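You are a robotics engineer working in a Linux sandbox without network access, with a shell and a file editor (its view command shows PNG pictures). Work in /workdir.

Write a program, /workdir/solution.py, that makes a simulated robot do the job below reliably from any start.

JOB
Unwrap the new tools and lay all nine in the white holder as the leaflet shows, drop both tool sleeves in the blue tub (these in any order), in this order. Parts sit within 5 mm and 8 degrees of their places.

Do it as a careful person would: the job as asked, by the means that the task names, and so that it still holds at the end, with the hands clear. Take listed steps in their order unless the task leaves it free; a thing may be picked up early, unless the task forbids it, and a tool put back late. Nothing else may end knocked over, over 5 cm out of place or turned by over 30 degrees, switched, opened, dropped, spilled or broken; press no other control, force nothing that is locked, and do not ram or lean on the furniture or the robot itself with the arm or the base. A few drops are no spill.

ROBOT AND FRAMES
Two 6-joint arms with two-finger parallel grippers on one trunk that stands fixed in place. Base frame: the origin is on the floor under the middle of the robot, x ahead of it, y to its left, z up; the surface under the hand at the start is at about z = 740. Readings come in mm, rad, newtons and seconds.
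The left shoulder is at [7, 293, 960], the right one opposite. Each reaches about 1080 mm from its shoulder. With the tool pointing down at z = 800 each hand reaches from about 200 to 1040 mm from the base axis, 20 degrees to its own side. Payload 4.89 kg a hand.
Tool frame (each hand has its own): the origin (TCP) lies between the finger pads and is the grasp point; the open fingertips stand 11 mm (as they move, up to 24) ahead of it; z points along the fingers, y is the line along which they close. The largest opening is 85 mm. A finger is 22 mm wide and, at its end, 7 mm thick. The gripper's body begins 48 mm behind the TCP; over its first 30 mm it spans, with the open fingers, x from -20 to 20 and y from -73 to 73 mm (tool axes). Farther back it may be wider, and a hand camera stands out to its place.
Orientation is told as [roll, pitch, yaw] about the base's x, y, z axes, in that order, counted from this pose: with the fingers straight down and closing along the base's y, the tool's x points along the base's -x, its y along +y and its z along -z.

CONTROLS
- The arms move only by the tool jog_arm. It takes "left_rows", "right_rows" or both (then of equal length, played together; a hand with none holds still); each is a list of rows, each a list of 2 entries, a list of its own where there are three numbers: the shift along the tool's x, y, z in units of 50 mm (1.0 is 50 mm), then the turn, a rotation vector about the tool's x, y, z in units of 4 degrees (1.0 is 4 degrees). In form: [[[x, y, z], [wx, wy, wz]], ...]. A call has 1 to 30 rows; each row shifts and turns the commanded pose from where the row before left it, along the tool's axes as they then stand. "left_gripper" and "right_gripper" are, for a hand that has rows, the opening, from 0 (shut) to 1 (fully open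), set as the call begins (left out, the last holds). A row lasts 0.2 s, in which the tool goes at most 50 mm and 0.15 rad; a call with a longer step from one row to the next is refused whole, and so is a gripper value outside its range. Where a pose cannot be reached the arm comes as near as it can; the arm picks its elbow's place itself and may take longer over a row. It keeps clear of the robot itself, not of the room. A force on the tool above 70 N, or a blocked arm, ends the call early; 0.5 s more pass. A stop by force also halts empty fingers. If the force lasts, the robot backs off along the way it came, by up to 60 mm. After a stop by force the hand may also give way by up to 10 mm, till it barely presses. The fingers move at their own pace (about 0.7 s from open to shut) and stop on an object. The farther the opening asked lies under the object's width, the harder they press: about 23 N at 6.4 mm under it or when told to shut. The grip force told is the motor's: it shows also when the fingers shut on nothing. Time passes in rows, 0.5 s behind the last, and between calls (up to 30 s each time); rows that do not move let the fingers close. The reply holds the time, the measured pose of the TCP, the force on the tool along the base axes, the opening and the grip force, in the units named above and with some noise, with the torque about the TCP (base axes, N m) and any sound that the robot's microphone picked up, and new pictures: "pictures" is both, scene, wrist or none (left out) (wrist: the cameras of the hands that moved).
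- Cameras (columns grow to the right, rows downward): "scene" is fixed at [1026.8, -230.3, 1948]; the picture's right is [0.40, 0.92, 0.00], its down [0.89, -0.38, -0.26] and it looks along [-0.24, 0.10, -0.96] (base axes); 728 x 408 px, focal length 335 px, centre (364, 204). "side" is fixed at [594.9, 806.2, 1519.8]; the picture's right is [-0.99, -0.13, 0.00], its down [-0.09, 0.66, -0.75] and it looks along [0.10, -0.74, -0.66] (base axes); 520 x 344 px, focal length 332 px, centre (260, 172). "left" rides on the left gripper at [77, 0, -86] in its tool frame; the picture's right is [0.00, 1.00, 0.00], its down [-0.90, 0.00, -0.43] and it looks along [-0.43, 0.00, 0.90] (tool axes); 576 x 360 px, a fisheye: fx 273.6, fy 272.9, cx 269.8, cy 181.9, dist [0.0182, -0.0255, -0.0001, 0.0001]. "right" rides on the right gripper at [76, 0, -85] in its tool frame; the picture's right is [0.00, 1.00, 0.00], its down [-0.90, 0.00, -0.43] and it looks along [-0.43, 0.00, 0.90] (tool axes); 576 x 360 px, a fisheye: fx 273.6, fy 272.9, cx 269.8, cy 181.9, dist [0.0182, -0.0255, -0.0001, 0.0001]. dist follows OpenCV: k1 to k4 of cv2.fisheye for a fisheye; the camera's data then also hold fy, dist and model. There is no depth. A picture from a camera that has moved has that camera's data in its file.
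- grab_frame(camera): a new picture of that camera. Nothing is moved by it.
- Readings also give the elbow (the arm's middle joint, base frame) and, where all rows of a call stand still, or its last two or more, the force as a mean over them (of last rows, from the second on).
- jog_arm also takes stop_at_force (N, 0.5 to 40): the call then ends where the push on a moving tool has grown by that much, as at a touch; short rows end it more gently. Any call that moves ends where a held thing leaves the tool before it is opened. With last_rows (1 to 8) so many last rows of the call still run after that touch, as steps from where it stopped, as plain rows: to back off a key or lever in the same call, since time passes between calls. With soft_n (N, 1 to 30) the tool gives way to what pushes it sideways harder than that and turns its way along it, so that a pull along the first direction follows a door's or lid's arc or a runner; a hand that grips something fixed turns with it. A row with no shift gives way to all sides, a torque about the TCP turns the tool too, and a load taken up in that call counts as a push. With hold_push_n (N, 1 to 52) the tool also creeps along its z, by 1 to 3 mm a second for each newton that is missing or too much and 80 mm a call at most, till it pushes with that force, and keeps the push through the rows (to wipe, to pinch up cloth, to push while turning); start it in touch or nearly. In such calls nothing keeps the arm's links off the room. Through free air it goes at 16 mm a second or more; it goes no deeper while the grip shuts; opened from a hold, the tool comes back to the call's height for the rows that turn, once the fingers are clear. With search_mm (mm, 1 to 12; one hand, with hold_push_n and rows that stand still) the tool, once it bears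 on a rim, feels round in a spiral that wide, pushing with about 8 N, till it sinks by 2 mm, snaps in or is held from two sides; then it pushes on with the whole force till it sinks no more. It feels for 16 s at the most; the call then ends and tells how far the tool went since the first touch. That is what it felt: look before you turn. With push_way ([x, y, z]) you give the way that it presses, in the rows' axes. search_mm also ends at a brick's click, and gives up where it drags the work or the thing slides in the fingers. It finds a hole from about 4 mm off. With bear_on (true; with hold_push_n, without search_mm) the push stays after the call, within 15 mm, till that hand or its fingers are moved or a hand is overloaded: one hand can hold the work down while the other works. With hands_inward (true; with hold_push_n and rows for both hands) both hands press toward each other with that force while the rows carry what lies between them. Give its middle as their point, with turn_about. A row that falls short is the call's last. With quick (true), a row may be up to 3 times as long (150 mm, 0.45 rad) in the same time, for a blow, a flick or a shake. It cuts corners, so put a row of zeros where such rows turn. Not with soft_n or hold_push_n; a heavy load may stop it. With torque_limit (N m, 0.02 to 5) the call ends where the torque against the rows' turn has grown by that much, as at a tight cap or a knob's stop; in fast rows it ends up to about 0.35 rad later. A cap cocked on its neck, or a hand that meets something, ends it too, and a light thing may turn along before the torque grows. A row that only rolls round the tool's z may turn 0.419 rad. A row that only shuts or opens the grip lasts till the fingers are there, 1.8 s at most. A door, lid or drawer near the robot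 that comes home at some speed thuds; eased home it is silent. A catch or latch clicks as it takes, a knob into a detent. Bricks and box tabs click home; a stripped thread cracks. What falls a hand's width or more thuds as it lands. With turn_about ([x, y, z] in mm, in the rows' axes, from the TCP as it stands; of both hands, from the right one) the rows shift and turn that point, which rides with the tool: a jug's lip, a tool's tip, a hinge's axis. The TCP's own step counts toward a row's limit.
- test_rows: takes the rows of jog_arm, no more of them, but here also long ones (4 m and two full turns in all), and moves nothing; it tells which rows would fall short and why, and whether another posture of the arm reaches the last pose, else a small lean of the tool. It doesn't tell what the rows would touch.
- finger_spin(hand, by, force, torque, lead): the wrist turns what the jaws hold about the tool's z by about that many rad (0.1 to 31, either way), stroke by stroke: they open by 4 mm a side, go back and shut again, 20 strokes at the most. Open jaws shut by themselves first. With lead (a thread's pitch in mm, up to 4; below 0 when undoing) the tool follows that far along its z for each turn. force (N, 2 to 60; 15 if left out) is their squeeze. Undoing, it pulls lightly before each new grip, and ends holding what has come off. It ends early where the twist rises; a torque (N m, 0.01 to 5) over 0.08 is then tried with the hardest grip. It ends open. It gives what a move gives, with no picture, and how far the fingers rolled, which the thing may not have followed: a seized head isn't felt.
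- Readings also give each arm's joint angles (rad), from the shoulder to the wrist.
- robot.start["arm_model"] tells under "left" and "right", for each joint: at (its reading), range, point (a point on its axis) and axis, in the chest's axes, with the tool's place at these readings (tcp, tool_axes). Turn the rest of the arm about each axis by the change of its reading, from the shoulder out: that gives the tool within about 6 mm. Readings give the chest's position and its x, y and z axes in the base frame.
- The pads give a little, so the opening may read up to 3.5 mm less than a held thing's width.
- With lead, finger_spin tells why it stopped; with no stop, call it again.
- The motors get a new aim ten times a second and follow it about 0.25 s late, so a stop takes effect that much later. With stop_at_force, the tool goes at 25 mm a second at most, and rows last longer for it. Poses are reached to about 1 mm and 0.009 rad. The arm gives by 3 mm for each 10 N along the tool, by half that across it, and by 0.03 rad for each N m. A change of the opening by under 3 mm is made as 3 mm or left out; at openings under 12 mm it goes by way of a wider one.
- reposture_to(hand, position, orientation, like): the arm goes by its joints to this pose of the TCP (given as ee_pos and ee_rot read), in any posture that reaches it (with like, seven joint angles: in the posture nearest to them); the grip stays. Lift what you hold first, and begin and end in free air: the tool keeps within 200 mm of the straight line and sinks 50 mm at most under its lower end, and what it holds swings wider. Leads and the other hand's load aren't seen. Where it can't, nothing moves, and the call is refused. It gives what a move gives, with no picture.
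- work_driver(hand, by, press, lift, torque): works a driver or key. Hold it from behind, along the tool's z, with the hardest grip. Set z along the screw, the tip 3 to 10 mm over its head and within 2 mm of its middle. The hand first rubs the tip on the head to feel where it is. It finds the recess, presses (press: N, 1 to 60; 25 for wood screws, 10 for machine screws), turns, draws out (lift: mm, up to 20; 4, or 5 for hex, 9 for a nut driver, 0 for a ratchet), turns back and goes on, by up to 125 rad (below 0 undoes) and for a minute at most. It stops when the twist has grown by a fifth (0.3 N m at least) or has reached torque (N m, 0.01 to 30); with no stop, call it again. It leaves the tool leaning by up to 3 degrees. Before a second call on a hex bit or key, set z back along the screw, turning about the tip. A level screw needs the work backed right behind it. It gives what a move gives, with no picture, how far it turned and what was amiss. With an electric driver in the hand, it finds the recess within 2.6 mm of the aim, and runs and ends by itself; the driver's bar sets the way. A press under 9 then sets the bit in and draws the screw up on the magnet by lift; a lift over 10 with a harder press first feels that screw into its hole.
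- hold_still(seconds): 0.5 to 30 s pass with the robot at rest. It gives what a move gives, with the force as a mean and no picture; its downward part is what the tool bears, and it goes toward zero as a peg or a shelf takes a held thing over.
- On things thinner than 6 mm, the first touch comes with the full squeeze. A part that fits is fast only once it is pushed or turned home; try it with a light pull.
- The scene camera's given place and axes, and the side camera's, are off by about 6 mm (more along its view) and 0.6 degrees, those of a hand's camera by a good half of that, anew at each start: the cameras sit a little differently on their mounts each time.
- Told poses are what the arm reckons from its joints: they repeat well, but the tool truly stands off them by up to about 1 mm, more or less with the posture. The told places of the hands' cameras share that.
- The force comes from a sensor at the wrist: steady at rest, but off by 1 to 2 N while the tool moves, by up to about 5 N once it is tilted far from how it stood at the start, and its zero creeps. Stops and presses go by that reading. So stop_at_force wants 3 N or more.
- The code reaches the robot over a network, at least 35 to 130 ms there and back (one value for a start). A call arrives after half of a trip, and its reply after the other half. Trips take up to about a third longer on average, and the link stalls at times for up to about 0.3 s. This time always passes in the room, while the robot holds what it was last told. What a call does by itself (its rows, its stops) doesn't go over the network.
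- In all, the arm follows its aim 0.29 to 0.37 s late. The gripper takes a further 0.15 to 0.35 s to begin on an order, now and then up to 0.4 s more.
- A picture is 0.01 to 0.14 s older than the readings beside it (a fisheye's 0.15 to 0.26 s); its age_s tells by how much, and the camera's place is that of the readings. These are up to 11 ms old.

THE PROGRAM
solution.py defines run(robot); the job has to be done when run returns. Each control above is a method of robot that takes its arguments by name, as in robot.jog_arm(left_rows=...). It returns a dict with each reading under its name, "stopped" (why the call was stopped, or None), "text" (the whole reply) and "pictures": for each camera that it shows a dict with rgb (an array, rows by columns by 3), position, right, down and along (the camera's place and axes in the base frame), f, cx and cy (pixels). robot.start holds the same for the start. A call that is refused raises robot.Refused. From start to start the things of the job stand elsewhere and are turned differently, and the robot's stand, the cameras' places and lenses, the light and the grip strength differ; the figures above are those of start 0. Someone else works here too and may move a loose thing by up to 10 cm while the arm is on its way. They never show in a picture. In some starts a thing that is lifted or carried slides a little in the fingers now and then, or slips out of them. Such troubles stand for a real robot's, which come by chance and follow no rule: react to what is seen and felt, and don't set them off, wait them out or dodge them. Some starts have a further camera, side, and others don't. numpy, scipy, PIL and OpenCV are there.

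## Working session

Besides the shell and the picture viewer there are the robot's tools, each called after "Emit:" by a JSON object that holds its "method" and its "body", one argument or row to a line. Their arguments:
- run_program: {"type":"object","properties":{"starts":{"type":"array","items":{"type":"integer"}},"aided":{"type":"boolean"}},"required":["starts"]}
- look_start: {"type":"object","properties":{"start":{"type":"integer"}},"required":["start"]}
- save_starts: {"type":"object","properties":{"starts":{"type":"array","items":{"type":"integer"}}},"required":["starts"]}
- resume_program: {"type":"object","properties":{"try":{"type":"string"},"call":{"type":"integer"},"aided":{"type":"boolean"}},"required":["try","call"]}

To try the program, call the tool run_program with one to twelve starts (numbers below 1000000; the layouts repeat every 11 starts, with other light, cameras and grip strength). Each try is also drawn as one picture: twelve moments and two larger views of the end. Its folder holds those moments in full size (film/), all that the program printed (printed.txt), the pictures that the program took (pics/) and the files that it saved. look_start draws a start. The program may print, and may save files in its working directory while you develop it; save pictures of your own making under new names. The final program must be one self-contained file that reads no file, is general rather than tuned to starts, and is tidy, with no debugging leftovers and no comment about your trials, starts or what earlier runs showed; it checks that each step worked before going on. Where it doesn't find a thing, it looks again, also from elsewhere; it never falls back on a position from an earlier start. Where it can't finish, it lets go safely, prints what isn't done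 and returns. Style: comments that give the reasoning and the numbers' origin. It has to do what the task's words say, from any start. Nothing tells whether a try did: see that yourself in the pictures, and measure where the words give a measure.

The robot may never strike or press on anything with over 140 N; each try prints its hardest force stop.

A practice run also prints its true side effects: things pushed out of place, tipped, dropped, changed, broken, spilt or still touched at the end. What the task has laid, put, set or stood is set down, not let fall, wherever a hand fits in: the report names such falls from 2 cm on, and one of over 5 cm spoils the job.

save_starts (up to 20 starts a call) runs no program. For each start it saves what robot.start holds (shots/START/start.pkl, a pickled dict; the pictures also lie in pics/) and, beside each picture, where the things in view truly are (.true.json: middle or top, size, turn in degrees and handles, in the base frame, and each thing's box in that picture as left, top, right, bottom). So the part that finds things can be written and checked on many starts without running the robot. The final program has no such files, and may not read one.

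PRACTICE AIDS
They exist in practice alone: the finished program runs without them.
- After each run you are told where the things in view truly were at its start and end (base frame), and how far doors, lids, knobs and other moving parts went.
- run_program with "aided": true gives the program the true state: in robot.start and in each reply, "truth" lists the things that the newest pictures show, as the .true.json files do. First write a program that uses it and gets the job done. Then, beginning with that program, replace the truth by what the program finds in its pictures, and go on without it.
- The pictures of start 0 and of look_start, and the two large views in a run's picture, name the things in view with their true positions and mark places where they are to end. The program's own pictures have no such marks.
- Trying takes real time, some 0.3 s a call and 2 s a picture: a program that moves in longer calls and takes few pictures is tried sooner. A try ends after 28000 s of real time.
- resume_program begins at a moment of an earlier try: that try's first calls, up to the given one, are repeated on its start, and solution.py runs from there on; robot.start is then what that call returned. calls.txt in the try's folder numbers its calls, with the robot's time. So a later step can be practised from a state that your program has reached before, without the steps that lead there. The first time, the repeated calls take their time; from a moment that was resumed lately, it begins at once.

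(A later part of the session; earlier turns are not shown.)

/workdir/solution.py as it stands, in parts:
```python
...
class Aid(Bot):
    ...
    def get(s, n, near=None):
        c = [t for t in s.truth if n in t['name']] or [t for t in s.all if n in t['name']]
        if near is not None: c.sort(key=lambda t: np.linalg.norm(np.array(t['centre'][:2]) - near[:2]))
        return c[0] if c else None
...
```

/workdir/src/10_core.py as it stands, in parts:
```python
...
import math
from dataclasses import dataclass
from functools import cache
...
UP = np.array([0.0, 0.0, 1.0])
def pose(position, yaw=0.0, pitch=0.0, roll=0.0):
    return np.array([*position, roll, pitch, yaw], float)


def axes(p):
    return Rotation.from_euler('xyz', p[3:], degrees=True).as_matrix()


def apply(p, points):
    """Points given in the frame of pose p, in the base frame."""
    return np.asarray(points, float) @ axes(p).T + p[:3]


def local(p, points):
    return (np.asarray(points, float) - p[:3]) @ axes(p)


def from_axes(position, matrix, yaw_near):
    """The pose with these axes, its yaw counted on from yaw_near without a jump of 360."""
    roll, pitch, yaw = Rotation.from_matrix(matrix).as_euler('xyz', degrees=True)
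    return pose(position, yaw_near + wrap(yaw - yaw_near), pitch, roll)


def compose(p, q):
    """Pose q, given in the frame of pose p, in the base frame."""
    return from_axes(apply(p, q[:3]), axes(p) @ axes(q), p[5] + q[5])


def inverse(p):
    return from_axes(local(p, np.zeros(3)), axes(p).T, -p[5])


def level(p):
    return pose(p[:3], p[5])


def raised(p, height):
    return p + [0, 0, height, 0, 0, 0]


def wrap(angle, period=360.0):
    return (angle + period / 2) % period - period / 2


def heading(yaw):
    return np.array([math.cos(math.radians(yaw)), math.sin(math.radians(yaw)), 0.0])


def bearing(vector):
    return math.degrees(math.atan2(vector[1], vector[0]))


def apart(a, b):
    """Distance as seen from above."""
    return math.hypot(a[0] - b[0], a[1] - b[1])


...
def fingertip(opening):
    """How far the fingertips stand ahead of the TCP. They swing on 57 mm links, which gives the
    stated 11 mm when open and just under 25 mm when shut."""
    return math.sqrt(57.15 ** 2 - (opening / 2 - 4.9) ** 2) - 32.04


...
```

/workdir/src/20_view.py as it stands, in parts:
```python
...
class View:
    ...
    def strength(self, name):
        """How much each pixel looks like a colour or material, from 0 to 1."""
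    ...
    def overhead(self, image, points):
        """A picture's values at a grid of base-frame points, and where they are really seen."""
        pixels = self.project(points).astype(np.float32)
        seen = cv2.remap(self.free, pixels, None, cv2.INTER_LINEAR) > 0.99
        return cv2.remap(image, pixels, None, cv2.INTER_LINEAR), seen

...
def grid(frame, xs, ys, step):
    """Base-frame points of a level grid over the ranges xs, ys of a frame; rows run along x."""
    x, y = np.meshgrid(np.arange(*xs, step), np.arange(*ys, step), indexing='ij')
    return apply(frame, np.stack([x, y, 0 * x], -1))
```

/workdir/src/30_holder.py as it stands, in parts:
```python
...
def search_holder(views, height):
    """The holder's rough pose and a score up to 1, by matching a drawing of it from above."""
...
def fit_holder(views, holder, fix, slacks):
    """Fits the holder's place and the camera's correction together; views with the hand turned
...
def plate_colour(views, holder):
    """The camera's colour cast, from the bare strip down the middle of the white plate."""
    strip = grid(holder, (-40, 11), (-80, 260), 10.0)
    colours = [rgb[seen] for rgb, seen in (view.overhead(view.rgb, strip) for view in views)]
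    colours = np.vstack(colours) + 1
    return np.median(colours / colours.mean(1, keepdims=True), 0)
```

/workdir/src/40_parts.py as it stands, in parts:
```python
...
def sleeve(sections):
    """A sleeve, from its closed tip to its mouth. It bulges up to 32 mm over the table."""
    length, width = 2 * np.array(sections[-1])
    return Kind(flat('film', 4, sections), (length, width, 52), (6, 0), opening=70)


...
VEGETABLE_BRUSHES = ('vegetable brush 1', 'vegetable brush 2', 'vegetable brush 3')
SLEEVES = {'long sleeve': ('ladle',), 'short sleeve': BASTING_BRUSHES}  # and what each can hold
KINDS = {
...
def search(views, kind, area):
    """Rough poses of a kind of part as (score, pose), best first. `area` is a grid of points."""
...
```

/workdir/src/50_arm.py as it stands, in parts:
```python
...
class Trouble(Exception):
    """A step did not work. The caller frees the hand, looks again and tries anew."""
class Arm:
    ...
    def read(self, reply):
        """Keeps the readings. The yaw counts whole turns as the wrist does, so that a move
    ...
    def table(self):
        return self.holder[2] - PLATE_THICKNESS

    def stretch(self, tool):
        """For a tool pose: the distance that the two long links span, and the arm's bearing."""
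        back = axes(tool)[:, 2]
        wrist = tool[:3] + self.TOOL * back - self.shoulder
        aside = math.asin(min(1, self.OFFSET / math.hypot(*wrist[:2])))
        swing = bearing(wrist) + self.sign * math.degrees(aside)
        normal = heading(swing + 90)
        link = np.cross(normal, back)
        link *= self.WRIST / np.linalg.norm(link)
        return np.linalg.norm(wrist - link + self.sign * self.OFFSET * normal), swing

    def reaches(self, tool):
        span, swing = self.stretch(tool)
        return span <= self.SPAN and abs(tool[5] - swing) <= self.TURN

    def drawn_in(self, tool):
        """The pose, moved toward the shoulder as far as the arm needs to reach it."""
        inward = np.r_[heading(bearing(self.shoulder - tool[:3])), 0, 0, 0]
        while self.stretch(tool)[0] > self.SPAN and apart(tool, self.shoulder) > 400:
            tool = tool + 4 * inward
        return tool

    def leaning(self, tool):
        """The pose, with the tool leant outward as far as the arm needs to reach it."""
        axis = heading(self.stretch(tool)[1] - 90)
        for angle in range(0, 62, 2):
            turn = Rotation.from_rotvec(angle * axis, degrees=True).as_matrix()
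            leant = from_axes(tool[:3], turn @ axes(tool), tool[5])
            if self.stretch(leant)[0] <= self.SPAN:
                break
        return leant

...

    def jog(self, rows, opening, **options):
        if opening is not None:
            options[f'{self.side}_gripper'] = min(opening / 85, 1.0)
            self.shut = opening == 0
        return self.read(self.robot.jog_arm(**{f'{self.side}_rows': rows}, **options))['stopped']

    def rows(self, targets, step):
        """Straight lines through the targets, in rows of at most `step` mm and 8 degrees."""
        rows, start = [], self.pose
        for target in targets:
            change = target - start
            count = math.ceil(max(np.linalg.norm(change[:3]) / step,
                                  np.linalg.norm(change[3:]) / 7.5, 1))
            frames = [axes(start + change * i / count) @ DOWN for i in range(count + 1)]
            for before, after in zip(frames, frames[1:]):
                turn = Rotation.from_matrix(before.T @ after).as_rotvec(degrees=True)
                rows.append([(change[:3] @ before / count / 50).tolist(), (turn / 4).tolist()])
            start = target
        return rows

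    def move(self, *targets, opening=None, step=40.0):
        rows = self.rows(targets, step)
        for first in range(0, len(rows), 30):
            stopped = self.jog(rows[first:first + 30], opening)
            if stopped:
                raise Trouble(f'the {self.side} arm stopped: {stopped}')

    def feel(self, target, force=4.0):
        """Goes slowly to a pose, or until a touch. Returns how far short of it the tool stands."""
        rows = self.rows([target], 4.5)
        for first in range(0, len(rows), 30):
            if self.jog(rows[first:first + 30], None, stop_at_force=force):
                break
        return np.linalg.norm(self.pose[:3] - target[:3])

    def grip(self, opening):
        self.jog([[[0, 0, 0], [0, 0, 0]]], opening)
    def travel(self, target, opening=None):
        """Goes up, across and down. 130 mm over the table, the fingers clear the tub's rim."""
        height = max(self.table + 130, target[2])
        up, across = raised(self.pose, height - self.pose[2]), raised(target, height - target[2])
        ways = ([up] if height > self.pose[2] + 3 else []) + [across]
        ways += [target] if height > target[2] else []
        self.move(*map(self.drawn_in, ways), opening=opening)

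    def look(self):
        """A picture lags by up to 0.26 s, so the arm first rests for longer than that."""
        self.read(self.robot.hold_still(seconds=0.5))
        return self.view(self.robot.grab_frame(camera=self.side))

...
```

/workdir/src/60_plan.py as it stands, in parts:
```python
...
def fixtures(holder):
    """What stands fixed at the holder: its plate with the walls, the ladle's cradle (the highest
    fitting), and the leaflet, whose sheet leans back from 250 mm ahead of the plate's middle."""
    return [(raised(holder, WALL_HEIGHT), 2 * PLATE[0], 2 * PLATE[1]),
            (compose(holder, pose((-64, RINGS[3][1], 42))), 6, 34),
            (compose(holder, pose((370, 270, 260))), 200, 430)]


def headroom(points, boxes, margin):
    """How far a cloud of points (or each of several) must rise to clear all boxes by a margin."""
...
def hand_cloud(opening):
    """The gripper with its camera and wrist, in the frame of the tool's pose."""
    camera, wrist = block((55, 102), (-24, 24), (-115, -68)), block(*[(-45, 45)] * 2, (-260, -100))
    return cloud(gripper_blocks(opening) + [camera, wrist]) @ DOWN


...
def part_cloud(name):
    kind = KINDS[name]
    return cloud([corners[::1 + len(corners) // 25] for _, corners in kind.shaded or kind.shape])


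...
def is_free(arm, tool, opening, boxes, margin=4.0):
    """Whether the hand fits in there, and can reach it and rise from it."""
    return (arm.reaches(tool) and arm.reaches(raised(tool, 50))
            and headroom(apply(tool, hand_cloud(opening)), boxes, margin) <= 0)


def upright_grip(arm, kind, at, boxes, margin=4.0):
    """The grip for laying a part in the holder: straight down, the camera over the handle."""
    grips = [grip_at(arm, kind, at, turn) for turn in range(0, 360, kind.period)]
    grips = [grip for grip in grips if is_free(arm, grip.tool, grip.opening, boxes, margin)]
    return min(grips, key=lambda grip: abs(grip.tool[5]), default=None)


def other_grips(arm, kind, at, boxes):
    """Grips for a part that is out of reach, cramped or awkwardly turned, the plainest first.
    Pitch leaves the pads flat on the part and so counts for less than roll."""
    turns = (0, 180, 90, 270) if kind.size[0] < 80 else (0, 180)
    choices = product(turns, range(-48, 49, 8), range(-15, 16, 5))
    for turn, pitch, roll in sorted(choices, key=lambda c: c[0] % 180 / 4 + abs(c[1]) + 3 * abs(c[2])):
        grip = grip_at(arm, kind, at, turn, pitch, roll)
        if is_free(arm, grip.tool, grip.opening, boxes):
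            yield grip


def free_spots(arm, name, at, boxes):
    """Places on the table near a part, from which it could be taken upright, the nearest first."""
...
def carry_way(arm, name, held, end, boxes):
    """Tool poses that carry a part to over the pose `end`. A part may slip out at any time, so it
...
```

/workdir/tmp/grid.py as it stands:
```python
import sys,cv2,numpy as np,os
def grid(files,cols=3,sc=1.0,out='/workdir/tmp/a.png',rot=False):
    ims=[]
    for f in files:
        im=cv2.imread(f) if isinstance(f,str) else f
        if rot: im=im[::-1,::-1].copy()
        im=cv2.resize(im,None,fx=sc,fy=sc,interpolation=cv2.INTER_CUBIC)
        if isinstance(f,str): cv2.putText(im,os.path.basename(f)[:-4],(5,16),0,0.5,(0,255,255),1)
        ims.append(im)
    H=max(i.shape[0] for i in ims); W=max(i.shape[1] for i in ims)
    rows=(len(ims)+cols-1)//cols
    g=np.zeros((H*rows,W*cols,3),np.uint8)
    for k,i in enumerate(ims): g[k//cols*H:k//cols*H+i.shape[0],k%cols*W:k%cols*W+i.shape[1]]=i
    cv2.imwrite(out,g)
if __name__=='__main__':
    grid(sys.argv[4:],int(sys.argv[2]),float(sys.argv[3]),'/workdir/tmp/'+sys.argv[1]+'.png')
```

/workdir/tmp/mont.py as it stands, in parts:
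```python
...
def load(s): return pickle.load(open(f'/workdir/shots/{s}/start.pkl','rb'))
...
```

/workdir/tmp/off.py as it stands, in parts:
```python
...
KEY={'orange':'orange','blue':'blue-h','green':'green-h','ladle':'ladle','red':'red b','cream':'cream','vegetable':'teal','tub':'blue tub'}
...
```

```bash
cd /workdir; python3 - <<'E'
p='src/50_arm.py'; s=open(p).read()
a=s.index("    def leaning("); b=s.index("    def jog(")
s=s[:a]+'''    def aimed(self, target, distance):
        """The tool pose `distance` short of a target, leant outward as far as the reach asks."""
        axis = heading(self.stretch(target)[1] - 90)
        for angle in range(0, 62, 2):
            leant = Rotation.from_rotvec(angle * axis, degrees=True).as_matrix() @ axes(target)
            tool = from_axes(target[:3] + distance * leant[:, 2], leant, target[5])
            if self.stretch(tool)[0] <= self.SPAN:
                break
        return tool

    def wound(self, tool, period=360, limit=180):
        """The pose with that yaw, of those `period` apart, which winds the wrist least."""
        swing = self.stretch(tool)[1]
        return np.r_[tool[:5], swing + np.clip(wrap(tool[5] - swing, period), -limit, limit)]

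'''+s[b:]
s=s.replace('''    def feel(self, target, force=4.0):
        """Goes slowly to a pose, or until a touch. Returns how far short of it the tool stands."""
        rows = self.rows([target], 4.5)
''','''    def feel(self, *targets, force=4.0):
        """Goes slowly through the poses, or until a touch. Returns how much of the way is left."""
        rows = self.rows(targets, 4.5)
''').replace("self.pose[:3] - target[:3])\n\n    def grip","self.pose[:3] - targets[-1][:3])\n\n    def grip")
s=s.replace("rows of at most `step` mm and 8 degrees","rows of at most `step` mm and 7.5 degrees")
open(p,'w').write(s)
E
cat > src/45_sleeves.py <<'E'


# ----------------------------------------------------------------------------------------------
# Details of a sleeve, which bends too much for its outline's fit to tell them
# ----------------------------------------------------------------------------------------------

def film_end(view, frame, half_width):
    """The film that reaches to about a frame's origin from behind, as points (x, y) in it."""
    area = grid(frame, (-45, 30), (-half_width, half_width + 1), 1.0)
    film, seen = view.overhead(view.strength('film'), area)
    _, labels = cv2.connectedComponents((film * seen > 0.5).astype(np.uint8))
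    behind = labels[:15][labels[:15] > 0]
    if len(behind) < 60:
        raise Trouble('the end of the sleeve is not where its outline put it')
    return local(frame, area[labels == np.bincount(behind).argmax()])[:, :2]


def find_tip(view, kind, at):
    """Where to pinch the closed tip: 6 mm in, since the tool's handle begins 21 mm in at the
    earliest and a finger is 11 mm wide to either side."""
    frame = compose(at, pose((-kind.size[0] / 2, 0, -2), 180))
    x, y = film_end(view, frame, 40).T
    return pose(apply(frame, (x.max() - 6, y[x > x.max() - 14].mean(), 0)), at[5])


def snag_side(view, kind, at):
    """The side (1 left, -1 right, 0 neither) on which bristles poke through the film behind the
    mouth, while none show in the mouth itself. Such a brush comes along with its sleeve."""
    mouth = compose(at, pose((kind.size[0] / 2, 0, 0)))

    def yellow(xs, ys):
        values, seen = view.overhead(view.strength('yellow'), grid(mouth, xs, ys, 1.0))
        return (values * seen).sum()

    left, right = yellow((-40, 5), (20, 42)), yellow((-40, 5), (-42, -20))
    if max(left, right) < 15 or yellow((0, 25), (-15, 15)) > 100:  # in square mm
        return 0
    return 1 if left > right else -1


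def find_corner(view, kind, at, side):
    """Where to pinch a corner of the mouth: on its very end, so as to miss the brush inside."""
    frame = compose(at, pose((kind.size[0] / 2, 0, -2)))
    x, y = (film_end(view, frame, 45) * [1, side]).T
    edge = np.percentile(y[x > x.max() - 30], 99)
    return pose(apply(frame, (x[y > edge - 12].max() + 2, side * (edge - 3), 0)), at[5])


def film_at_tub(view, at, holder):
    """The film seen within the tub's rim, and that joined to it beyond the rim, as points."""
    length, width, height = KINDS['tub'].size
    rim = raised(at, height / 2)
    area = grid(rim, (-length, length), (-width - 60, width + 60), STEP)
    film, seen = view.overhead(view.strength('film'), area)
    x, y, _ = np.moveaxis(abs(local(rim, area)), -1, 0)
    beyond = np.maximum(x - length / 2, y - width / 2)
    # The white plate may lie right beside the tub, and must not be taken for film.
    ray = area - view.origin
    below = local(holder, area + ray * ((holder[2] - rim[2]) / ray[..., 2:]))
    plate = (abs(below[..., :2]) < np.add(PLATE, 12)).all(-1) & (beyond > 0)
    _, labels = cv2.connectedComponents(((film * seen > 0.5) & ~plate).astype(np.uint8))
    joined = np.isin(labels, labels[beyond < -8]) & (labels > 0)
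    return area[joined & (beyond < 0)], area[joined & (beyond > 6)]
E
cat > src/70_job.py <<'E'


# ----------------------------------------------------------------------------------------------
# The job. One arm works at a time and the other waits far off, for the hands can hit each other.
# The left arm serves what the leaflet puts on the left, the pot brushes; the right arm the rest.
# ----------------------------------------------------------------------------------------------

TABLE = 740.0  # as stated; each arm then feels for the true height
# Stations (x, y, yaw in the holder's frame) from which a hand's camera sees its half of the table,
# and the ranges of x and y that are searched there.
STATIONS = {'left': ((0, 430, 0), (130, 430, 0), (60, 480, 90)),
            'right': ((-10, -450, 0), (170, -450, 0), (200, -520, 90), (200, -330, 90),
                      (190, -120, 90))}
HALVES = {'left': ((-180, 280), (-30, 620)), 'right': ((-180, 500), (-620, 60))}
# Where the tips of the empty sleeves wait, on the side table, until all tools are laid.
SLEEVE_RESTS = {'long sleeve': (-105, -990), 'short sleeve': (0, -800)}


class Job:
    def __init__(self, robot):
        self.robot = robot
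        self.left, self.right = self.arms = Arm(robot, 'left'), Arm(robot, 'right')
        self.seen = {}      # where each thing was last seen
        self.aim = {}       # for each part laid: how far off its place to aim the next time
        self.binned = {}    # for each sleeve let go in the tub: how much film was seen there
        self.todo = ['finding the holder', *(f'laying the {name}' for name in PLACES),
                     *(f'dropping the {name} in the tub' for name in SLEEVES)]

    # ---- Order of work -------------------------------------------------------------------------

    def work(self):
        self.find_holder()
        if not all(self.persist(self.calibrate, arm) for arm in self.arms):
            return
        self.tick('finding the holder', True)
        self.survey(self.right, [*SLEEVES, 'tub', *list(PLACES)[3:]], 0)
        emptied = [name for name in SLEEVES if self.persist(self.unwrap, name)]
        self.lay_all()
        self.lay_all()  # a later step, or someone else, may have disturbed an earlier one
        for name in emptied:
            self.tick(f'dropping the {name} in the tub', self.persist(self.drop_in_tub, name))

    def lay_all(self):
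        for name in PLACES:
            self.tick(f'laying the {name}', self.persist(self.lay, name, 9))

    def tick(self, task, done):
        self.todo = [other for other in self.todo if other != task] + ([] if done else [task])

    def persist(self, step, subject, tries=6):
        """Each step looks first, and tells whether its work is done; if not, it acts once."""
        for attempt in range(tries):
            try:
                if step(subject, attempt):
                    return True
            except (Trouble, self.robot.Refused) as trouble:
                print(f'Trying again: {trouble}')
                self.free_hands()
        return False

    def free_hands(self):
        """Sets down by touch whatever a hand holds, opens the fingers and draws them out."""
        for arm in self.arms:
            with suppress(Trouble, self.robot.Refused):
                if arm.holder is not None and arm.pose[2] < arm.table + 280:
                    if arm.shut and arm.width > 0.7:
                        arm.feel(raised(arm.pose, arm.table + 26 - arm.pose[2]))
                    arm.grip(arm.width + 15)
                    arm.move(arm.drawn_in(raised(arm.pose, 70)), step=20)

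    def park(self, arm):
        home = pose((520, 520 * arm.sign, TABLE + 310))
        if arm.holder is not None and apart(arm.pose, home) > 10:
            arm.travel(home, opening=85)

    def use(self, arm):
        self.park(self.right if arm is self.left else self.left)
        return arm

    def arm_for(self, name):
        return self.use(self.left if name in POT_BRUSHES else self.right)

    # ---- The holder, and the cameras' calibration on it ------------------------------------------

    def find_holder(self):
        views = [arm.view(self.robot.start) for arm in self.arms]
        for x, y in ((640, 0), (560, 120), (720, -80), (None, None)):
            holder, score = search_holder(views, TABLE + PLATE_THICKNESS)
            if score > 0.4:  # the holder scores about 0.6
                self.left.holder = self.right.holder = holder
                return
            if x:
                for arm in self.arms:
                    arm.move(pose((x, y + 260 * arm.sign, TABLE + 340)))
                views = [arm.look() for arm in self.arms]
        raise Trouble('the holder is not to be seen')

    def calibrate(self, arm, attempt):
        """Looks at the holder from several heights and sides, and feels the plate's height."""
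        self.use(arm)
        middle, bare = (130, (-5, 80)) if arm is self.left else (-140, (10, -150))
        views = []
        for x, y, z, yaw in ((80, 0, 230, 0), (90, 0, 90, 0), (10, 0, 100, 0), (40, 40, 110, 90),
                             (40, -40, 220, -90), (40, -40, 110, -90), (0, 0, 130, -150)):
            station = pose((x - 15 * attempt, middle + y * arm.sign, z), yaw * arm.sign)
            arm.move(compose(arm.holder, station), opening=85)
            views.append(arm.look())
        holder, fix, marks = fit_holder(views, arm.holder, np.zeros(6), (14, 8, 5, 3))
        if marks < 200:  # a good fit has about three times as many
            raise Trouble("the holder's walls do not match")
        touch = compose(holder, pose((*bare, fingertip(0))))
        arm.move(raised(touch, 90), raised(touch, 20), opening=0)
        if arm.feel(raised(touch, -15)) < 2:
            raise Trouble('the plate was not felt')
        holder[2] = arm.pose[2] - fingertip(0)
        arm.move(raised(touch, 90), opening=85)
        arm.holder, arm.fix, _ = fit_holder(views, holder, fix, (4, 3, 2))
        arm.white = arm.white * plate_colour(views, arm.holder)
        return True

    # ---- Finding things ------------------------------------------------------------------------

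    def obstacles(self, arm, moving):
        return fixtures(arm.holder) + [box(KINDS[name], at) for name, at in self.seen.items()
                                       if name != moving]

    def on_plate(self, arm, name, at):
        points = local(arm.holder, apply(at, part_cloud(name)))
        return (abs(points[:, :2]) < PLATE).all(1).mean() > 0.1

    def is_taken(self, name, at):
        """Whether what shows at a pose is a twin of the thing, or a sleeve, already known there."""
        twins = VEGETABLE_BRUSHES if name in VEGETABLE_BRUSHES else SLEEVES
        return any((abs(local(self.seen[other], at[:3])[:2]) < np.divide(KINDS[other].size[:2], 2)).all()
                   for other in twins if other != name and other in self.seen)

    def measure(self, arm, name, views, guess):
        """On the table a thing's height and tilt are known; on the plate they must be seen."""
        kind = KINDS[name]
        height, pitch, spread = arm.table + kind.rest[0], kind.rest[1], (10, 10, 0.3, 0.3, 0.3, 10)
        if name in PLACES and self.on_plate(arm, name, guess):
            height, pitch, spread = arm.holder[2] + PLACES[name][2], 0, (10, 10, 6, 3, 6, 10)
        ray = np.mean([view.origin for view in views], 0) - guess[:3]
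        guess = pose(guess[:3] + ray * (height - guess[2]) / ray[2], guess[5], pitch)
        return fit(views, kind.shape, guess, spread, 8 if name in PLACES else 14)

    def spot(self, arm, name, views, frame, xs, ys):
        """Finds a thing within the ranges xs, ys of a frame, and notes where it is."""
        kind, last = KINDS[name], self.seen.get(name)
        area = grid(pose((*frame[:2], arm.table + kind.rest[0]), arm.holder[5]), xs, ys, STEP)
        guesses = [guess for _, guess in search(views, kind, area) if not self.is_taken(name, guess)]
        best, best_merit = None, 0.3 if name in SLEEVES else 0.45  # sleeves bend
        for rank, guess in enumerate(guesses[:3] + ([] if last is None else [last])):
            at, share = self.measure(arm, name, views, guess)
            # Of twins, the one nearest to the last place is meant. The last place itself serves
            # only where the search sees nothing, since a handle's sides fit anywhere along it.
            merit = share - 0.03 * rank - (0 if last is None else apart(at, last) / 1500)
            if merit > best_merit and not (name in SLEEVES and self.on_plate(arm, name, at)):
                best, best_merit = at, merit
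        if best is not None:
            self.seen[name] = best
        return best

    def survey(self, arm, names, attempt):
        """Looks over an arm's half of the table, from other stations at each attempt."""
        self.use(arm)
        shift = np.array([(0, 0, 0), (-50, -70 * arm.sign, -50), (20, 40 * arm.sign, 30)][attempt])
        stations = list(STATIONS[arm.side])
        xs, ys = HALVES[arm.side]
        if attempt:  # a thing may have slipped over the holder, or on the way to the side table
            stations += [(60, 130 * arm.sign, 0)] + [(0, -760, 0)] * (arm is self.right)
            ys = (-1050, ys[1]) if arm is self.right else ys
        views = []
        for x, y, yaw in stations:
            arm.travel(compose(arm.holder, pose(shift + (x, y, 230), yaw)), opening=85)
            views.append(arm.look())
        for name in names:
            self.seen.pop(name, None)
        for name in names:
            self.spot(arm, name, views, arm.holder, xs, ys)

    def look_over(self, arm, name):
        """Views of a thing from just far enough to show all of it; two where depth is wanted."""
        kind, at = KINDS[name], self.seen[name]
        target = arm.wound(level(at), kind.period, limit=150)
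        tool = arm.aimed(target, max(120, 0.65 * kind.size[0]))
        arm.travel(tool, opening=85)
        views = [arm.look()]
        if name in PLACES and self.on_plate(arm, name, at):
            arm.move(arm.drawn_in(compose(tool, pose((25, 75 * arm.sign, 0)))))
            views.append(arm.look())
        return views

    def inspect(self, arm, name):
        """Finds a thing anew from close by: it may have been moved by 10 cm since it was seen.
        Returns its pose and the view."""
        attempts = iter(range(3))
        for _ in range(7):
            if name in self.seen:
                last, views = self.seen[name], self.look_over(arm, name)
                reach = 120 + KINDS[name].size[0] / 2
                at = self.spot(arm, name, views, last, (-reach, reach), (-reach, reach))
                if at is not None:
                    if apart(at, last) < 25 and abs(wrap(at[5] - last[5], KINDS[name].period)) < 30:
                        return at, views[0]
                    continue
            attempt = next(attempts, None)
            if attempt is None:
                break
            kin = POT_BRUSHES if name in POT_BRUSHES else ()
            self.survey(arm, [name] + [n for n in kin if n != name and n not in self.seen], attempt)
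        raise Trouble(f'the {name} is not to be found')

    # ---- Laying a part -------------------------------------------------------------------------

    def lay(self, name, attempt):
        arm, kind = self.arm_for(name), KINDS[name]
        place = compose(arm.holder, pose(PLACES[name]))
        if 'tub' in self.seen and name not in self.aim and apart(self.seen.get(name, place),
                                                                 self.seen['tub']) < 330:
            self.inspect(self.use(self.right), 'tub')  # the one high thing that can be moved
        at, _ = self.inspect(self.use(arm), name)
        miss = at - place
        miss[5] = wrap(miss[5], kind.period)
        # Of the 5 mm and 8 degrees allowed, a part is left for the error of measuring.
        share = 0.6 if attempt < 4 else 0.85
        if max(math.hypot(*miss[:2]), abs(miss[2]) * 0.8) < 5 * share and max(abs(miss[3:])) < 8 * share:
            return True

        boxes = self.obstacles(arm, name)
        if self.on_plate(arm, name, at):  # the fingers fit between the fittings, or feel them
            boxes, at = boxes[2:], np.r_[at[:3], 0, at[4:]]
        grip = upright_grip(arm, kind, at, [] if apart(at, place) < 15 else boxes)
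        if grip is None:
            self.fetch(arm, name, at, boxes)
            return False
        if name in self.aim and apart(at, place) < 10:
            self.aim[name] = np.clip(self.aim[name] - 0.6 * miss * [1, 1, 0, 0, 0, 0], -4, 4)
        held = self.pick(arm, name, at, grip)
        place[5] += 180 * round((held[5] + arm.holder[5]) / 180) * (kind.period == 180)
        self.put(arm, name, held, place + self.aim.setdefault(name, np.zeros(6)), True)
        return False

    def fetch(self, arm, name, at, boxes):
        """Moves a part that cannot be taken upright to a place where it can."""
        grips = list(islice(other_grips(arm, KINDS[name], at, boxes), 12))
        for spot in islice(free_spots(arm, name, at, boxes), 40):
            for grip in grips:
                there = compose(spot, compose(inverse(at), grip.tool))
                if is_free(arm, arm.wound(there), grip.opening, boxes):
                    return self.put(arm, name, self.pick(arm, name, at, grip), spot, False)
        raise Trouble(f'there is no way to take the {name}')

    def pick(self, arm, name, at, grip):
        """Grips a part and returns its pose in the hand. The last 85 mm, from over the height of
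        the tub's rim, go by touch."""
        arm.travel(raised(grip.tool, 85), opening=grip.opening)
        if arm.feel(raised(grip.tool, 45), grip.tool, force=5) > 5:
            raise Trouble(f'the fingers met something beside the {name}')
        arm.grip(0)
        if abs(arm.width - grip.width) > 4.5:
            raise Trouble(f'the fingers closed to {arm.width:.0f} mm at the {name}')
        return compose(inverse(raised(grip.tool, arm.pose[2] - grip.tool[2])), at)

    def put(self, arm, name, held, goal, exactly):
        """Carries a part to its goal and sets it down by touch."""
        kind, width = KINDS[name], arm.width
        try:
            end = arm.wound(compose(goal, inverse(held)))
            arm.move(*carry_way(arm, name, held, end, self.obstacles(arm, name)), step=25)
            # A part that lands high stands on a wall: it is lifted and tried a little aside.
            for aside in ((0, 0), (0, 0), (2.5, 0), (-2.5, 0), (0, 2.5), (0, -2.5)):
                if abs(arm.width - width) > 5:
                    raise Trouble(f'the {name} slipped out')
                if exactly:
                    held = self.in_hand(arm, kind, held)
                end = arm.wound(compose(compose(goal, pose((*aside, 0))), inverse(held)))
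                arm.move(raised(end, arm.pose[2] - end[2]))
                arm.feel(raised(end, -8))
                if not exactly or arm.pose[2] < end[2] + 4.5 or aside[1] < 0:
                    break
                arm.move(raised(arm.pose, 14))
        finally:
            self.seen[name] = raised(compose(arm.pose, held), min(0, end[2] - arm.pose[2]))
        arm.grip(arm.width + 10)
        arm.move(arm.drawn_in(raised(arm.pose, 60)), step=20)

    def in_hand(self, arm, kind, held):
        """The pads fix a part sideways and in yaw, but it may slide along them or pivot."""
        at, share = fit([arm.look()], kind.shaded or kind.shape, compose(arm.pose, held),
                        (8, 0.3, 1.5, 0.3, 3, 0.3), 9)
        return compose(inverse(arm.pose), at) if share > 0.35 else held

    # ---- The sleeves ---------------------------------------------------------------------------

    def pinch(self, arm, point, opening):
        """Closes the fingers on film lying on the table; their tips sweep 0.6 mm over it.
        Returns the tool's pose. Pinched film reads over 1.2 mm, empty fingers read 0."""
        tool = arm.wound(pose((*point[:2], arm.table + fingertip(0) + 0.6), point[5]))
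        if not arm.reaches(raised(tool, 50)):
            raise Trouble('the sleeve lies out of reach')
        arm.travel(raised(tool, 85), opening=opening)
        arm.move(raised(tool, 40))
        arm.feel(tool, force=6)
        arm.grip(0)
        if not 0.7 < arm.width < 6:
            raise Trouble(f'the fingers closed to {arm.width:.0f} mm on the sleeve')
        return tool

    def look_at_end(self, arm, point):
        """A view from nearly straight above, in which the film's height does not matter."""
        arm.travel(arm.wound(compose(point, pose((45, 0, 110))), limit=165), opening=85)
        return arm.look()

    def unwrap(self, name, attempt):
        """Pulls a sleeve off by its closed tip. Raising the tip first lets the tool slide out of
        the mouth by its own weight; its head never leaves the table."""
        arm, kind = self.use(self.right), KINDS[name]
        inside = [tool for tool in SLEEVES[name] if tool not in self.seen]
        if inside and attempt:
            self.survey(arm, inside, attempt % 3)
            inside = [tool for tool in inside if tool not in self.seen]
        if not inside:
            return True
        at, _ = self.inspect(arm, name)
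        length = kind.size[0]
        if 'ladle' not in inside:
            view = self.look_at_end(arm, compose(at, pose((length / 2 - 20, 0, 0))))
            side = snag_side(view, kind, at)
            if side:
                self.free_snag(arm, find_corner(view, kind, at, side), side)
                at, _ = self.inspect(arm, name)
        tip = find_tip(self.look_at_end(arm, compose(at, pose((-length / 2, 0, 0)))), kind, at)

        # The pulling hand can't see past its sleeve, so the other watches from over the holder.
        watch = pose((local(arm.holder, at[:3])[0], -190, 200), -90, -25)
        self.left.travel(compose(self.left.holder, watch))
        tool = self.pinch(arm, tip, 40)

        def way(*steps):  # in sleeve's lengths, toward the mouth and up
            return [arm.drawn_in(compose(tool, pose((x * length, 0, z * length)))) for x, z in steps]

        arm.move(*way((0.1, 0.55), (-0.5, 0.45), (-0.95, 0.35)), step=20)
        del self.seen[name]
        views, reach = [self.left.look()], (-length * 0.8, length * 0.8)
        if all(self.spot(self.left, content, views, at, reach, reach) is None for content in inside):
            arm.move(*way((-0.3, 0.9), (0.45, 0.9), (0.1, 0.5), (0, 0.02)), step=20)
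            self.seen[name] = at
            raise Trouble(f'nothing came out of the {name}')

        rest = arm.wound(pose(apply(arm.holder, (*SLEEVE_RESTS[name], 18)), arm.holder[5] + 90))
        try:
            arm.move(raised(rest, 35), step=30)
            arm.feel(rest)
        finally:
            self.seen[name] = compose(pose((*arm.pose[:2], arm.table), arm.pose[5]),
                                      pose((length / 2, 0, kind.rest[0])))
        arm.grip(30)
        arm.move(raised(rest, 80))
        return True

    def free_snag(self, arm, corner, side):
        """Lifts the mouth's corner, so that the brush sinks away from it, and lays it down a
        little farther out, over the bristles."""
        tool = self.pinch(arm, corner, 25)
        arm.move(*(compose(tool, pose((x, y * side, z)))
                   for x, y, z in ((-30, 10, 90), (-5, 0, 25))), step=20)
        arm.move(compose(tool, pose((0, 12 * side, 2))), step=10)
        arm.grip(25)
        arm.move(raised(arm.pose, 80))

    def drop_in_tub(self, name, attempt):
        arm = self.use(self.right)
        at, view = self.inspect(arm, 'tub')
        if name in self.binned:
            within, beyond = film_at_tub(view, at, arm.holder)
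            if len(beyond) * STEP ** 2 > 150:
                self.tuck_in(arm, within, beyond)
                return False
            if len(within) > self.binned.pop(name) + 100:
                return True
        before = len(film_at_tub(view, at, arm.holder)[0])

        middle, _ = self.inspect(arm, name)
        tool = self.pinch(arm, arm.wound(middle, 180), KINDS[name].opening)
        # Pinched in the middle, a sleeve sticks out along the hand, so the hand is turned along
        # the tub. The way passes beside the holder, lest a slip put white on white.
        yaw = arm.wound(at, 180)[5]
        try:
            arm.move(arm.drawn_in(raised(tool, 150)), step=25)
            arm.move(*(arm.drawn_in(pose(apply(arm.holder, (x, y, 170)), turn)) for x, y, turn in
                       ((-20, -480, tool[5]), (210, -420, yaw))), step=35)
            arm.move(arm.aimed(pose(raised(at, 130)[:3], yaw), 30), step=35)
        finally:
            self.seen[name] = pose((*arm.pose[:2], middle[2]), arm.pose[5])
        self.spot(arm, 'tub', [arm.look()], at, (-250, 250), (-250, 250))
        if arm.width < 0.7:
            raise Trouble(f'the {name} slipped out')
        self.let_go_in_tub(arm, self.seen['tub'][:3])
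        self.binned[name] = before
        del self.seen[name]
        return False

    def into_tub(self, arm, point):
        """A pose with the fingertips over a point in the tub, as low as the rim allows."""
        at, (length, width, height) = self.seen['tub'], KINDS['tub'].size
        walls = [(compose(at, pose((x, y, height / 2))), 6 if x else length, 6 if y else width)
                 for x, y in ((length / 2, 0), (-length / 2, 0), (0, width / 2), (0, -width / 2))]
        tool = arm.aimed(pose(point, arm.wound(at, 180)[5]), fingertip(0))
        return raised(tool, max(0, headroom(apply(tool, hand_cloud(40)), walls, 10)))

    def let_go_in_tub(self, arm, point):
        tool = self.into_tub(arm, point + 10 * UP)
        arm.move(arm.drawn_in(raised(tool, 70)), step=25)
        arm.feel(raised(tool, 35), tool, force=6)
        arm.grip(40)
        arm.move(arm.drawn_in(raised(tool, 100)), step=25)

    def tuck_in(self, arm, within, beyond):
        """Takes hold of a sleeve that hangs over the rim, and draws it farther into the tub."""
        at = self.seen['tub']
        inner = np.subtract(KINDS['tub'].size, 70) / 2
        near = within[np.argsort(np.linalg.norm(within - beyond.mean(0), axis=1))[:400]].mean(0)
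        tool = self.into_tub(arm, apply(at, np.clip(local(at, near), -inner, inner)))
        arm.travel(raised(tool, 85), opening=60)
        arm.feel(tool, force=6)
        arm.grip(0)
        away = local(at, 2 * near - beyond.mean(0)) * [0.3, 0, 0]
        self.let_go_in_tub(arm, apply(at, away))


def run(robot):
    job = Job(robot)
    try:
        job.work()
    except (Trouble, robot.Refused) as trouble:
        print(f'Giving up: {trouble}')
        job.free_hands()
    for arm in job.arms:
        with suppress(Trouble, robot.Refused):
            job.park(arm)
    print('Not done: ' + ', '.join(job.todo) if job.todo else 'All done.')
E
sed -i 's/^from dataclasses import dataclass/from contextlib import suppress\nfrom dataclasses import dataclass/' src/10_core.py
cat > src/debug.py <<'E'


# ======================= DEBUG (development only) =======================
import builtins, pickle, time, traceback
_LOG = open('log.txt', 'w'); _DATA = open('data.pkl', 'wb'); _T0 = time.time()
_S = dict(truth=[], t=0, n=0, stack=[], job=None, calls=0)
def _log(*a): builtins.print(f"{_S['t']:6.1f} {time.time() - _T0:5.0f} c{_S['calls']:<4d}" + ' ' * len(_S['stack']), *a, file=_LOG, flush=True)
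def print(*a): builtins.print(*a); _log('PRINT', *a)
def _f(x):
    if isinstance(x, np.ndarray): return str(np.round(x, 1).tolist()) if x.size <= 6 else 'arr'
    if isinstance(x, Arm): return x.side
    if isinstance(x, View): return f'v{getattr(x, "n", "")}'
    if isinstance(x, Grip): return 'grip' + _f(x.tool)
    if isinstance(x, Kind): return 'kind'
    if isinstance(x, (list, tuple)): return '(' + ','.join(map(_f, x)) + ')' if len(x) < 12 and not (x and isinstance(x[0], tuple) and len(x[0]) in (2, 3) and isinstance(x[0][0], np.ndarray)) else '..'
    if isinstance(x, float): return f'{x:.2f}'
    return str(x)
_KEY = {'orange': 'orange', 'blue': 'blue-h', 'green': 'green-h', 'ladle': 'ladle', 'red': 'red b', 'cream': 'cream', 'vegetable': 'teal veg', 'tub': 'blue tub', 'long': 'tool sleeve', 'short': 'tool sleeve'}
def _err(name, at):
    T = [pose(t['centre'], t.get('yaw', at[5]), -t.get('tilt', 0)) for t in _S['truth'] if _KEY[name.split()[0]] in t['name']]
    if not T: return ''
    t = min(T, key=lambda t: apart(t, at))
    return 'ERR ' + _f(np.r_[local(level(t), at[:3]), at[4] - t[4], wrap(at[5] - t[5], KINDS[name].period)])
def _trace(owner, name, entry=True):
    fn = getattr(owner, name) if owner else globals()[name]
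    def w(*a, **k):
        if entry: _log('>', name, *map(_f, a[1:] if owner else a))
        _S['stack'].append(name)
        try: r = fn(*a, **k)
        finally: _S['stack'].pop()
        if name == 'measure': _log('measure', a[2], _f(a[4]), '->', _f(r), _err(a[2], r[0]))
        elif name == 'spot': _log('spot', a[2], _f(r), _err(a[2], r) if r is not None else '')
        elif name == 'in_hand': _log('in_hand', _f(a[3]), '->', _f(r), _err(next(n for n in KINDS if KINDS[n] is a[2]), compose(a[1].pose, r)))
        elif name == 'search': _log('search', [(round(s, 2), *np.round(p[[0, 1, 5]]).astype(int).tolist()) for s, p in r[:4]])
        elif name == 'fit':
            if _S['stack'][-1:] == ['in_hand']: _log('share', _f(r[1]))
        elif name == 'feel': _log('feel', _f(a[-1]), 'at', _f(a[0].pose), 'left', _f(r))
        elif name == 'grip': _log('grip', _f(a[1]), '->', a[0].width)
        elif name == 'carry_way': _log('way', len(r), np.round(r[::2, 2] - 740).astype(int).tolist())
        elif name == 'film_at_tub': _log('film', len(r[0]), len(r[1]))
        elif r is not None: _log('<', name, _f(r))
        return r
    if owner: setattr(owner, name, w)
    else: globals()[name] = w
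for _n in 'calibrate survey inspect lay fetch pick put pinch unwrap free_snag drop_in_tub let_go_in_tub tuck_in free_hands'.split(): _trace(Job, _n)
for _n in 'measure spot in_hand'.split(): _trace(Job, _n, False)
for _n in 'feel grip'.split(): _trace(Arm, _n, False)
for _n in 'search fit search_holder fit_holder plate_colour find_tip snag_side find_corner carry_way film_at_tub'.split(): _trace(None, _n, False)
_view = Arm.view
def _v(self, reply):
    v = _view(self, reply); v.n = _S['n']; _S['n'] += 1
    _S['truth'] = reply.get('truth', [])
    p = dict(v.picture); p['rgb'] = cv2.imencode('.png', p['rgb'])[1]
    pickle.dump(dict(n=v.n, hand=self.side, pic=p, tool=self.pose, w=self.width, fix=self.fix, white=self.white, H=self.holder, truth=_S['truth'], stack=list(_S['stack']), subject=_S.get('subject'), seen=dict(_S['job'].seen)), _DATA); _DATA.flush()
    _log(f'view v{v.n}', self.side, _f(self.pose))
    return v
Arm.view = _v
_persist = Job.persist
def _p(self, step, subject, *a):
    _S['subject'] = _f(subject); return _persist(self, step, subject, *a)
Job.persist = _p
_init = Job.__init__
def _i(self, robot): _S['job'] = self; _init(self, robot)
Job.__init__ = _i
class _Robot:
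    def __init__(s, r): s._r = r; s.start = r.start; s.Refused = r.Refused
    def __getattr__(s, n):
        def call(**k):
            rep = getattr(s._r, n)(**k); _S['calls'] += 1; _S['t'] = rep.get('t', _S['t'])
            if rep.get('stopped') and ('stop_at_force' not in k or 'left the' in rep['stopped']): _log('STOPPED', rep['stopped'])
            if 'sound' in rep.get('text', ''): _log('SOUND', [l for l in rep['text'].splitlines() if 'sound' in l])
            return rep
        return call
_run = run
def run(robot):
    try: _run(_Robot(robot))
    except Exception: _log(traceback.format_exc()); raise
E
cat > mk.sh <<'E'
#!/bin/bash
cd /workdir; cat src/[0-9]*.py > solution.py
[ "$1" = final ] || cat src/debug.py >> solution.py
[ -n "$2" ] && cat "$2" >> solution.py
python3 -m py_compile solution.py && python3 -m pyflakes solution.py 2>/dev/null; rm -rf __pycache__; wc -l solution.py
E
chmod +x mk.sh; ./mk.sh
cat > tmp/t_plan.py <<'E'
from off import *
class R: pass
for s in range(11):
    r=R(); r.start=pickle.load(open(f'/workdir/shots/{s}/start.pkl','rb')); r.Refused=KeyError
    job=Job(r); T={}
    for f in glob.glob(f'/workdir/shots/{s}/pics/000_*.true.json'):
        for t in json.load(open(f))['things']: T[(t['name'],tuple(t['centre']))]=t
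    T=list(T.values()); sl=np.array(min(t['centre'] for t in T if t['name']=='tool sleeve')[:2]); H=pose((*(np.round((sl-[613,-505])/50)*50+[705,-63]),750))
    job.left.holder=job.right.holder=H; v=0
    for t in T:
        p=pose(t['centre'],t.get('yaw',0),-t.get('tilt',0))
        if 'teal veg' in t['name']: v+=1; job.seen[f'vegetable brush {v}']=p
        for n in KINDS:
            if n.split()[0] in KEY and n[0]!='v' and KEY[n.split()[0]] in t['name']: job.seen[n]=p
    for n in PLACES:
        if n not in job.seen: continue
        arm=job.left if n in POT_BRUSHES else job.right; at=job.seen[n]; k=KINDS[n]; boxes=job.obstacles(arm,n); t0=time.time()
        g=upright_grip(arm,k,at,boxes)
        if g is None:
            grips=list(islice(other_grips(arm,k,at,boxes),12)); res=None
            for spot in islice(free_spots(arm,n,at,boxes),40):
                for g in grips:
                    if is_free(arm,arm.wound(compose(spot,compose(inverse(at),g.tool))),g.opening,boxes): res=(g,spot); break
                if res: break
            print(s,n,at[[0,1,5]],'FETCH',res and (res[0].tool.round(),res[0].opening,(res[1]-at)[[0,1,5]].round()),round(time.time()-t0,1))
            at=res[1]; g=upright_grip(arm,k,at,boxes)
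        place=compose(H,pose(PLACES[n])); held=compose(inverse(g.tool),at)
        place[5]+=180*round(held[5]/180)*(k.period==180)
        arm.pose=g.tool; arm.width=k.width; end=arm.wound(compose(place,inverse(held)))
        w=carry_way(arm,n,held,end,boxes); lift=w[:,2]-g.tool[2]
        if lift.max()>56 or abs(end[5])>1 or not all(arm.reaches(p) for p in w): print(s,n,'way',lift.round().astype(int),end.round(),[round(arm.stretch(p)[0]) for p in w[:3]],round(time.time()-t0,1))
        job.seen[n]=place
E
cd tmp; python3 t_plan.py
```

```text
1432 solution.py
0 vegetable brush 1 [ 941. -345.  175.] FETCH (array([ 941., -345.,  763.,    0.,    0.,  -95.]), 85, array([-40.,   0.,   0.])) 0.0
0 vegetable brush 3 [1063. -536.   40.] FETCH (array([1052., -545.,  765.,   -0.,  -40.,   40.]), 62, array([-160.,    0.,    0.])) 0.2
2 vegetable brush 1 [1008. -242.  -53.] FETCH (array([1003., -242.,  770.,  -10.,    8.,  127.]), 62, array([-80., -40.,   0.])) 0.1
3 vegetable brush 2 [1024. -260.  102.] FETCH (array([1020., -261.,  763.,    0.,   16., -168.]), 85, array([-120.,    0.,    0.])) 0.1
3 vegetable brush 3 [1056. -389. -134.] FETCH (array([1048., -397.,  767.,    0.,   32., -134.]), 62, array([-120.,    0.,    0.])) 0.1
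4 orange pot brush way [166 166 166  43  43  42  42  42  41  41  40  41  41  41  41  41  41] [609. 311. 780.   0.   4.   0.] [673, 660, 649] 0.0
4 vegetable brush 1 [ 929. -277.  167.] FETCH (array([ 929., -277.,  763.,    0.,    0., -103.]), 85, array([  0., -40.,   0.])) 0.0
5 vegetable brush 3 [ 968. -370.  175.] FETCH (array([ 965., -370.,  770.,    0.,   -8.,   -5.]), 62, array([-40.,   0.,   0.])) 0.0
6 vegetable brush 1 [1041. -552.  174.] FETCH (array([1032., -551.,  769.,    0.,   24., -186.]), 62, array([-160.,    0.,   45.])) 0.1
6 vegetable brush 2 [1004. -437.  172.] FETCH (array([1001., -437.,  770.,    0.,   -8.,   -8.]), 62, array([-80.,   0.,   0.])) 0.1
7 vegetable brush 1 [1046. -199.  -36.] FETCH (array([1040., -207.,  760.,    0.,   40., -126.]), 85, array([-160.,    0.,   45.])) 0.2
7 vegetable brush 2 [1021. -314.  174.] FETCH (array([1015., -313.,  770.,    0.,  -16.,   -6.]), 62, array([-120.,   80.,    0.])) 0.1
10 vegetable brush 2 [ 913. -248. -164.] FETCH (array([ 913., -248.,  763.,    0.,    0.,  -74.]), 85, array([  0., -40.,   0.])) 0.0
```

```bash
cd /workdir; wc -l src/*; python3 - <<'E'
p='src/60_plan.py'; s=open(p).read()
s=s.replace('''            (compose(holder, pose((370, 270, 260))), 200, 430)]''','''            (compose(holder, pose((350, 270, 25))), 200, 430),
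            (compose(holder, pose((382, 270, 260))), 200, 430)]''')
s=s.replace('''    choices = product(turns, range(-48, 49, 8), range(-15, 16, 5))
    for turn, pitch, roll in sorted(choices, key=lambda c: c[0] % 180 / 4 + abs(c[1]) + 3 * abs(c[2])):
''','''
    def cost(choice):
        turn, pitch, roll = choice
        return abs(pitch) + 3 * abs(roll) + turn % 180 / 4 + abs(wrap(at[5] + turn)) / 20

    for turn, pitch, roll in sorted(product(turns, range(-64, 65, 8), range(-15, 16, 5)), key=cost):
''')
open(p,'w').write(s)
p='src/50_arm.py'; s=open(p).read()
s=s.replace('''        """For a tool pose: the distance that the two long links span, and the arm's bearing."""
        back = axes(tool)[:, 2]
''','''        """For a tool pose: the distance that the two long links span, the arm's bearing, and
        the last joint's angle."""
        ahead, left, back = axes(tool).T
''').replace('''        return np.linalg.norm(wrist - link + self.sign * self.OFFSET * normal), swing
''','''        span = np.linalg.norm(wrist - link + self.sign * self.OFFSET * normal)
        twist = bearing((link @ ahead, -link @ left))
        return span, swing, tool[5] - swing + wrap(twist - tool[5] + swing)
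''').replace('''        span, swing = self.stretch(tool)
        return span <= self.SPAN and abs(tool[5] - swing) <= self.TURN''','''        span, _, twist = self.stretch(tool)
        return span <= self.SPAN and abs(twist) <= self.TURN''')
open(p,'w').write(s)
E
cd tmp; python3 t_plan.py; cd ..; ./mk.sh
```

```text
  115 src/10_core.py
  115 src/20_view.py
  125 src/30_holder.py
  243 src/40_parts.py
   63 src/45_sleeves.py
  130 src/50_arm.py
  122 src/60_plan.py
  442 src/70_job.py
   77 src/debug.py
 1432 total
0 vegetable brush 1 [ 941. -345.  175.] FETCH (array([ 932., -344.,  769.,    0.,  -24.,   -5.]), 62, array([-40.,   0.,   0.])) 0.1
0 vegetable brush 3 [1063. -536.   40.] FETCH (array([1052., -545.,  765.,   -0.,  -40.,   40.]), 62, array([-160.,    0.,    0.])) 0.2
2 vegetable brush 1 [1008. -242.  -53.] FETCH (array([1005., -244.,  763.,    0.,  -16.,   37.]), 85, array([-80., -40.,   0.])) 0.1
3 vegetable brush 2 [1024. -260.  102.] FETCH (array([1020., -261.,  763.,    0.,  -16.,   12.]), 85, array([-120.,    0.,    0.])) 0.1
3 vegetable brush 3 [1056. -389. -134.] FETCH (array([1048., -397.,  767.,    0.,  -32.,   46.]), 62, array([-120.,    0.,    0.])) 0.1
4 vegetable brush 1 [ 929. -277.  167.] FETCH (array([ 929., -277.,  763.,    0.,    0.,   77.]), 85, array([  0., -40.,   0.])) 0.1
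5 vegetable brush 3 [ 968. -370.  175.] FETCH (array([ 965., -370.,  770.,    0.,   -8.,   -5.]), 62, array([-40.,   0.,   0.])) 0.0
6 vegetable brush 1 [1041. -552.  174.] FETCH (array([1032., -551.,  769.,   -0.,  -24.,   -6.]), 62, array([-160.,    0.,   45.])) 0.1
6 vegetable brush 2 [1004. -437.  172.] FETCH (array([1001., -437.,  770.,    0.,   -8.,   -8.]), 62, array([-80.,   0.,   0.])) 0.1
7 vegetable brush 1 [1046. -199.  -36.] FETCH (array([1040., -207.,  760.,    0.,   40., -126.]), 85, array([-160.,    0.,   45.])) 0.3
7 vegetable brush 2 [1021. -314.  174.] FETCH (array([1015., -313.,  770.,    0.,  -16.,   -6.]), 62, array([-120.,   80.,    0.])) 0.2
10 vegetable brush 2 [ 913. -248. -164.] FETCH (array([ 913., -248.,  763.,    0.,    0.,  -74.]), 85, array([  0., -40.,   0.])) 0.1
1440 solution.py
```

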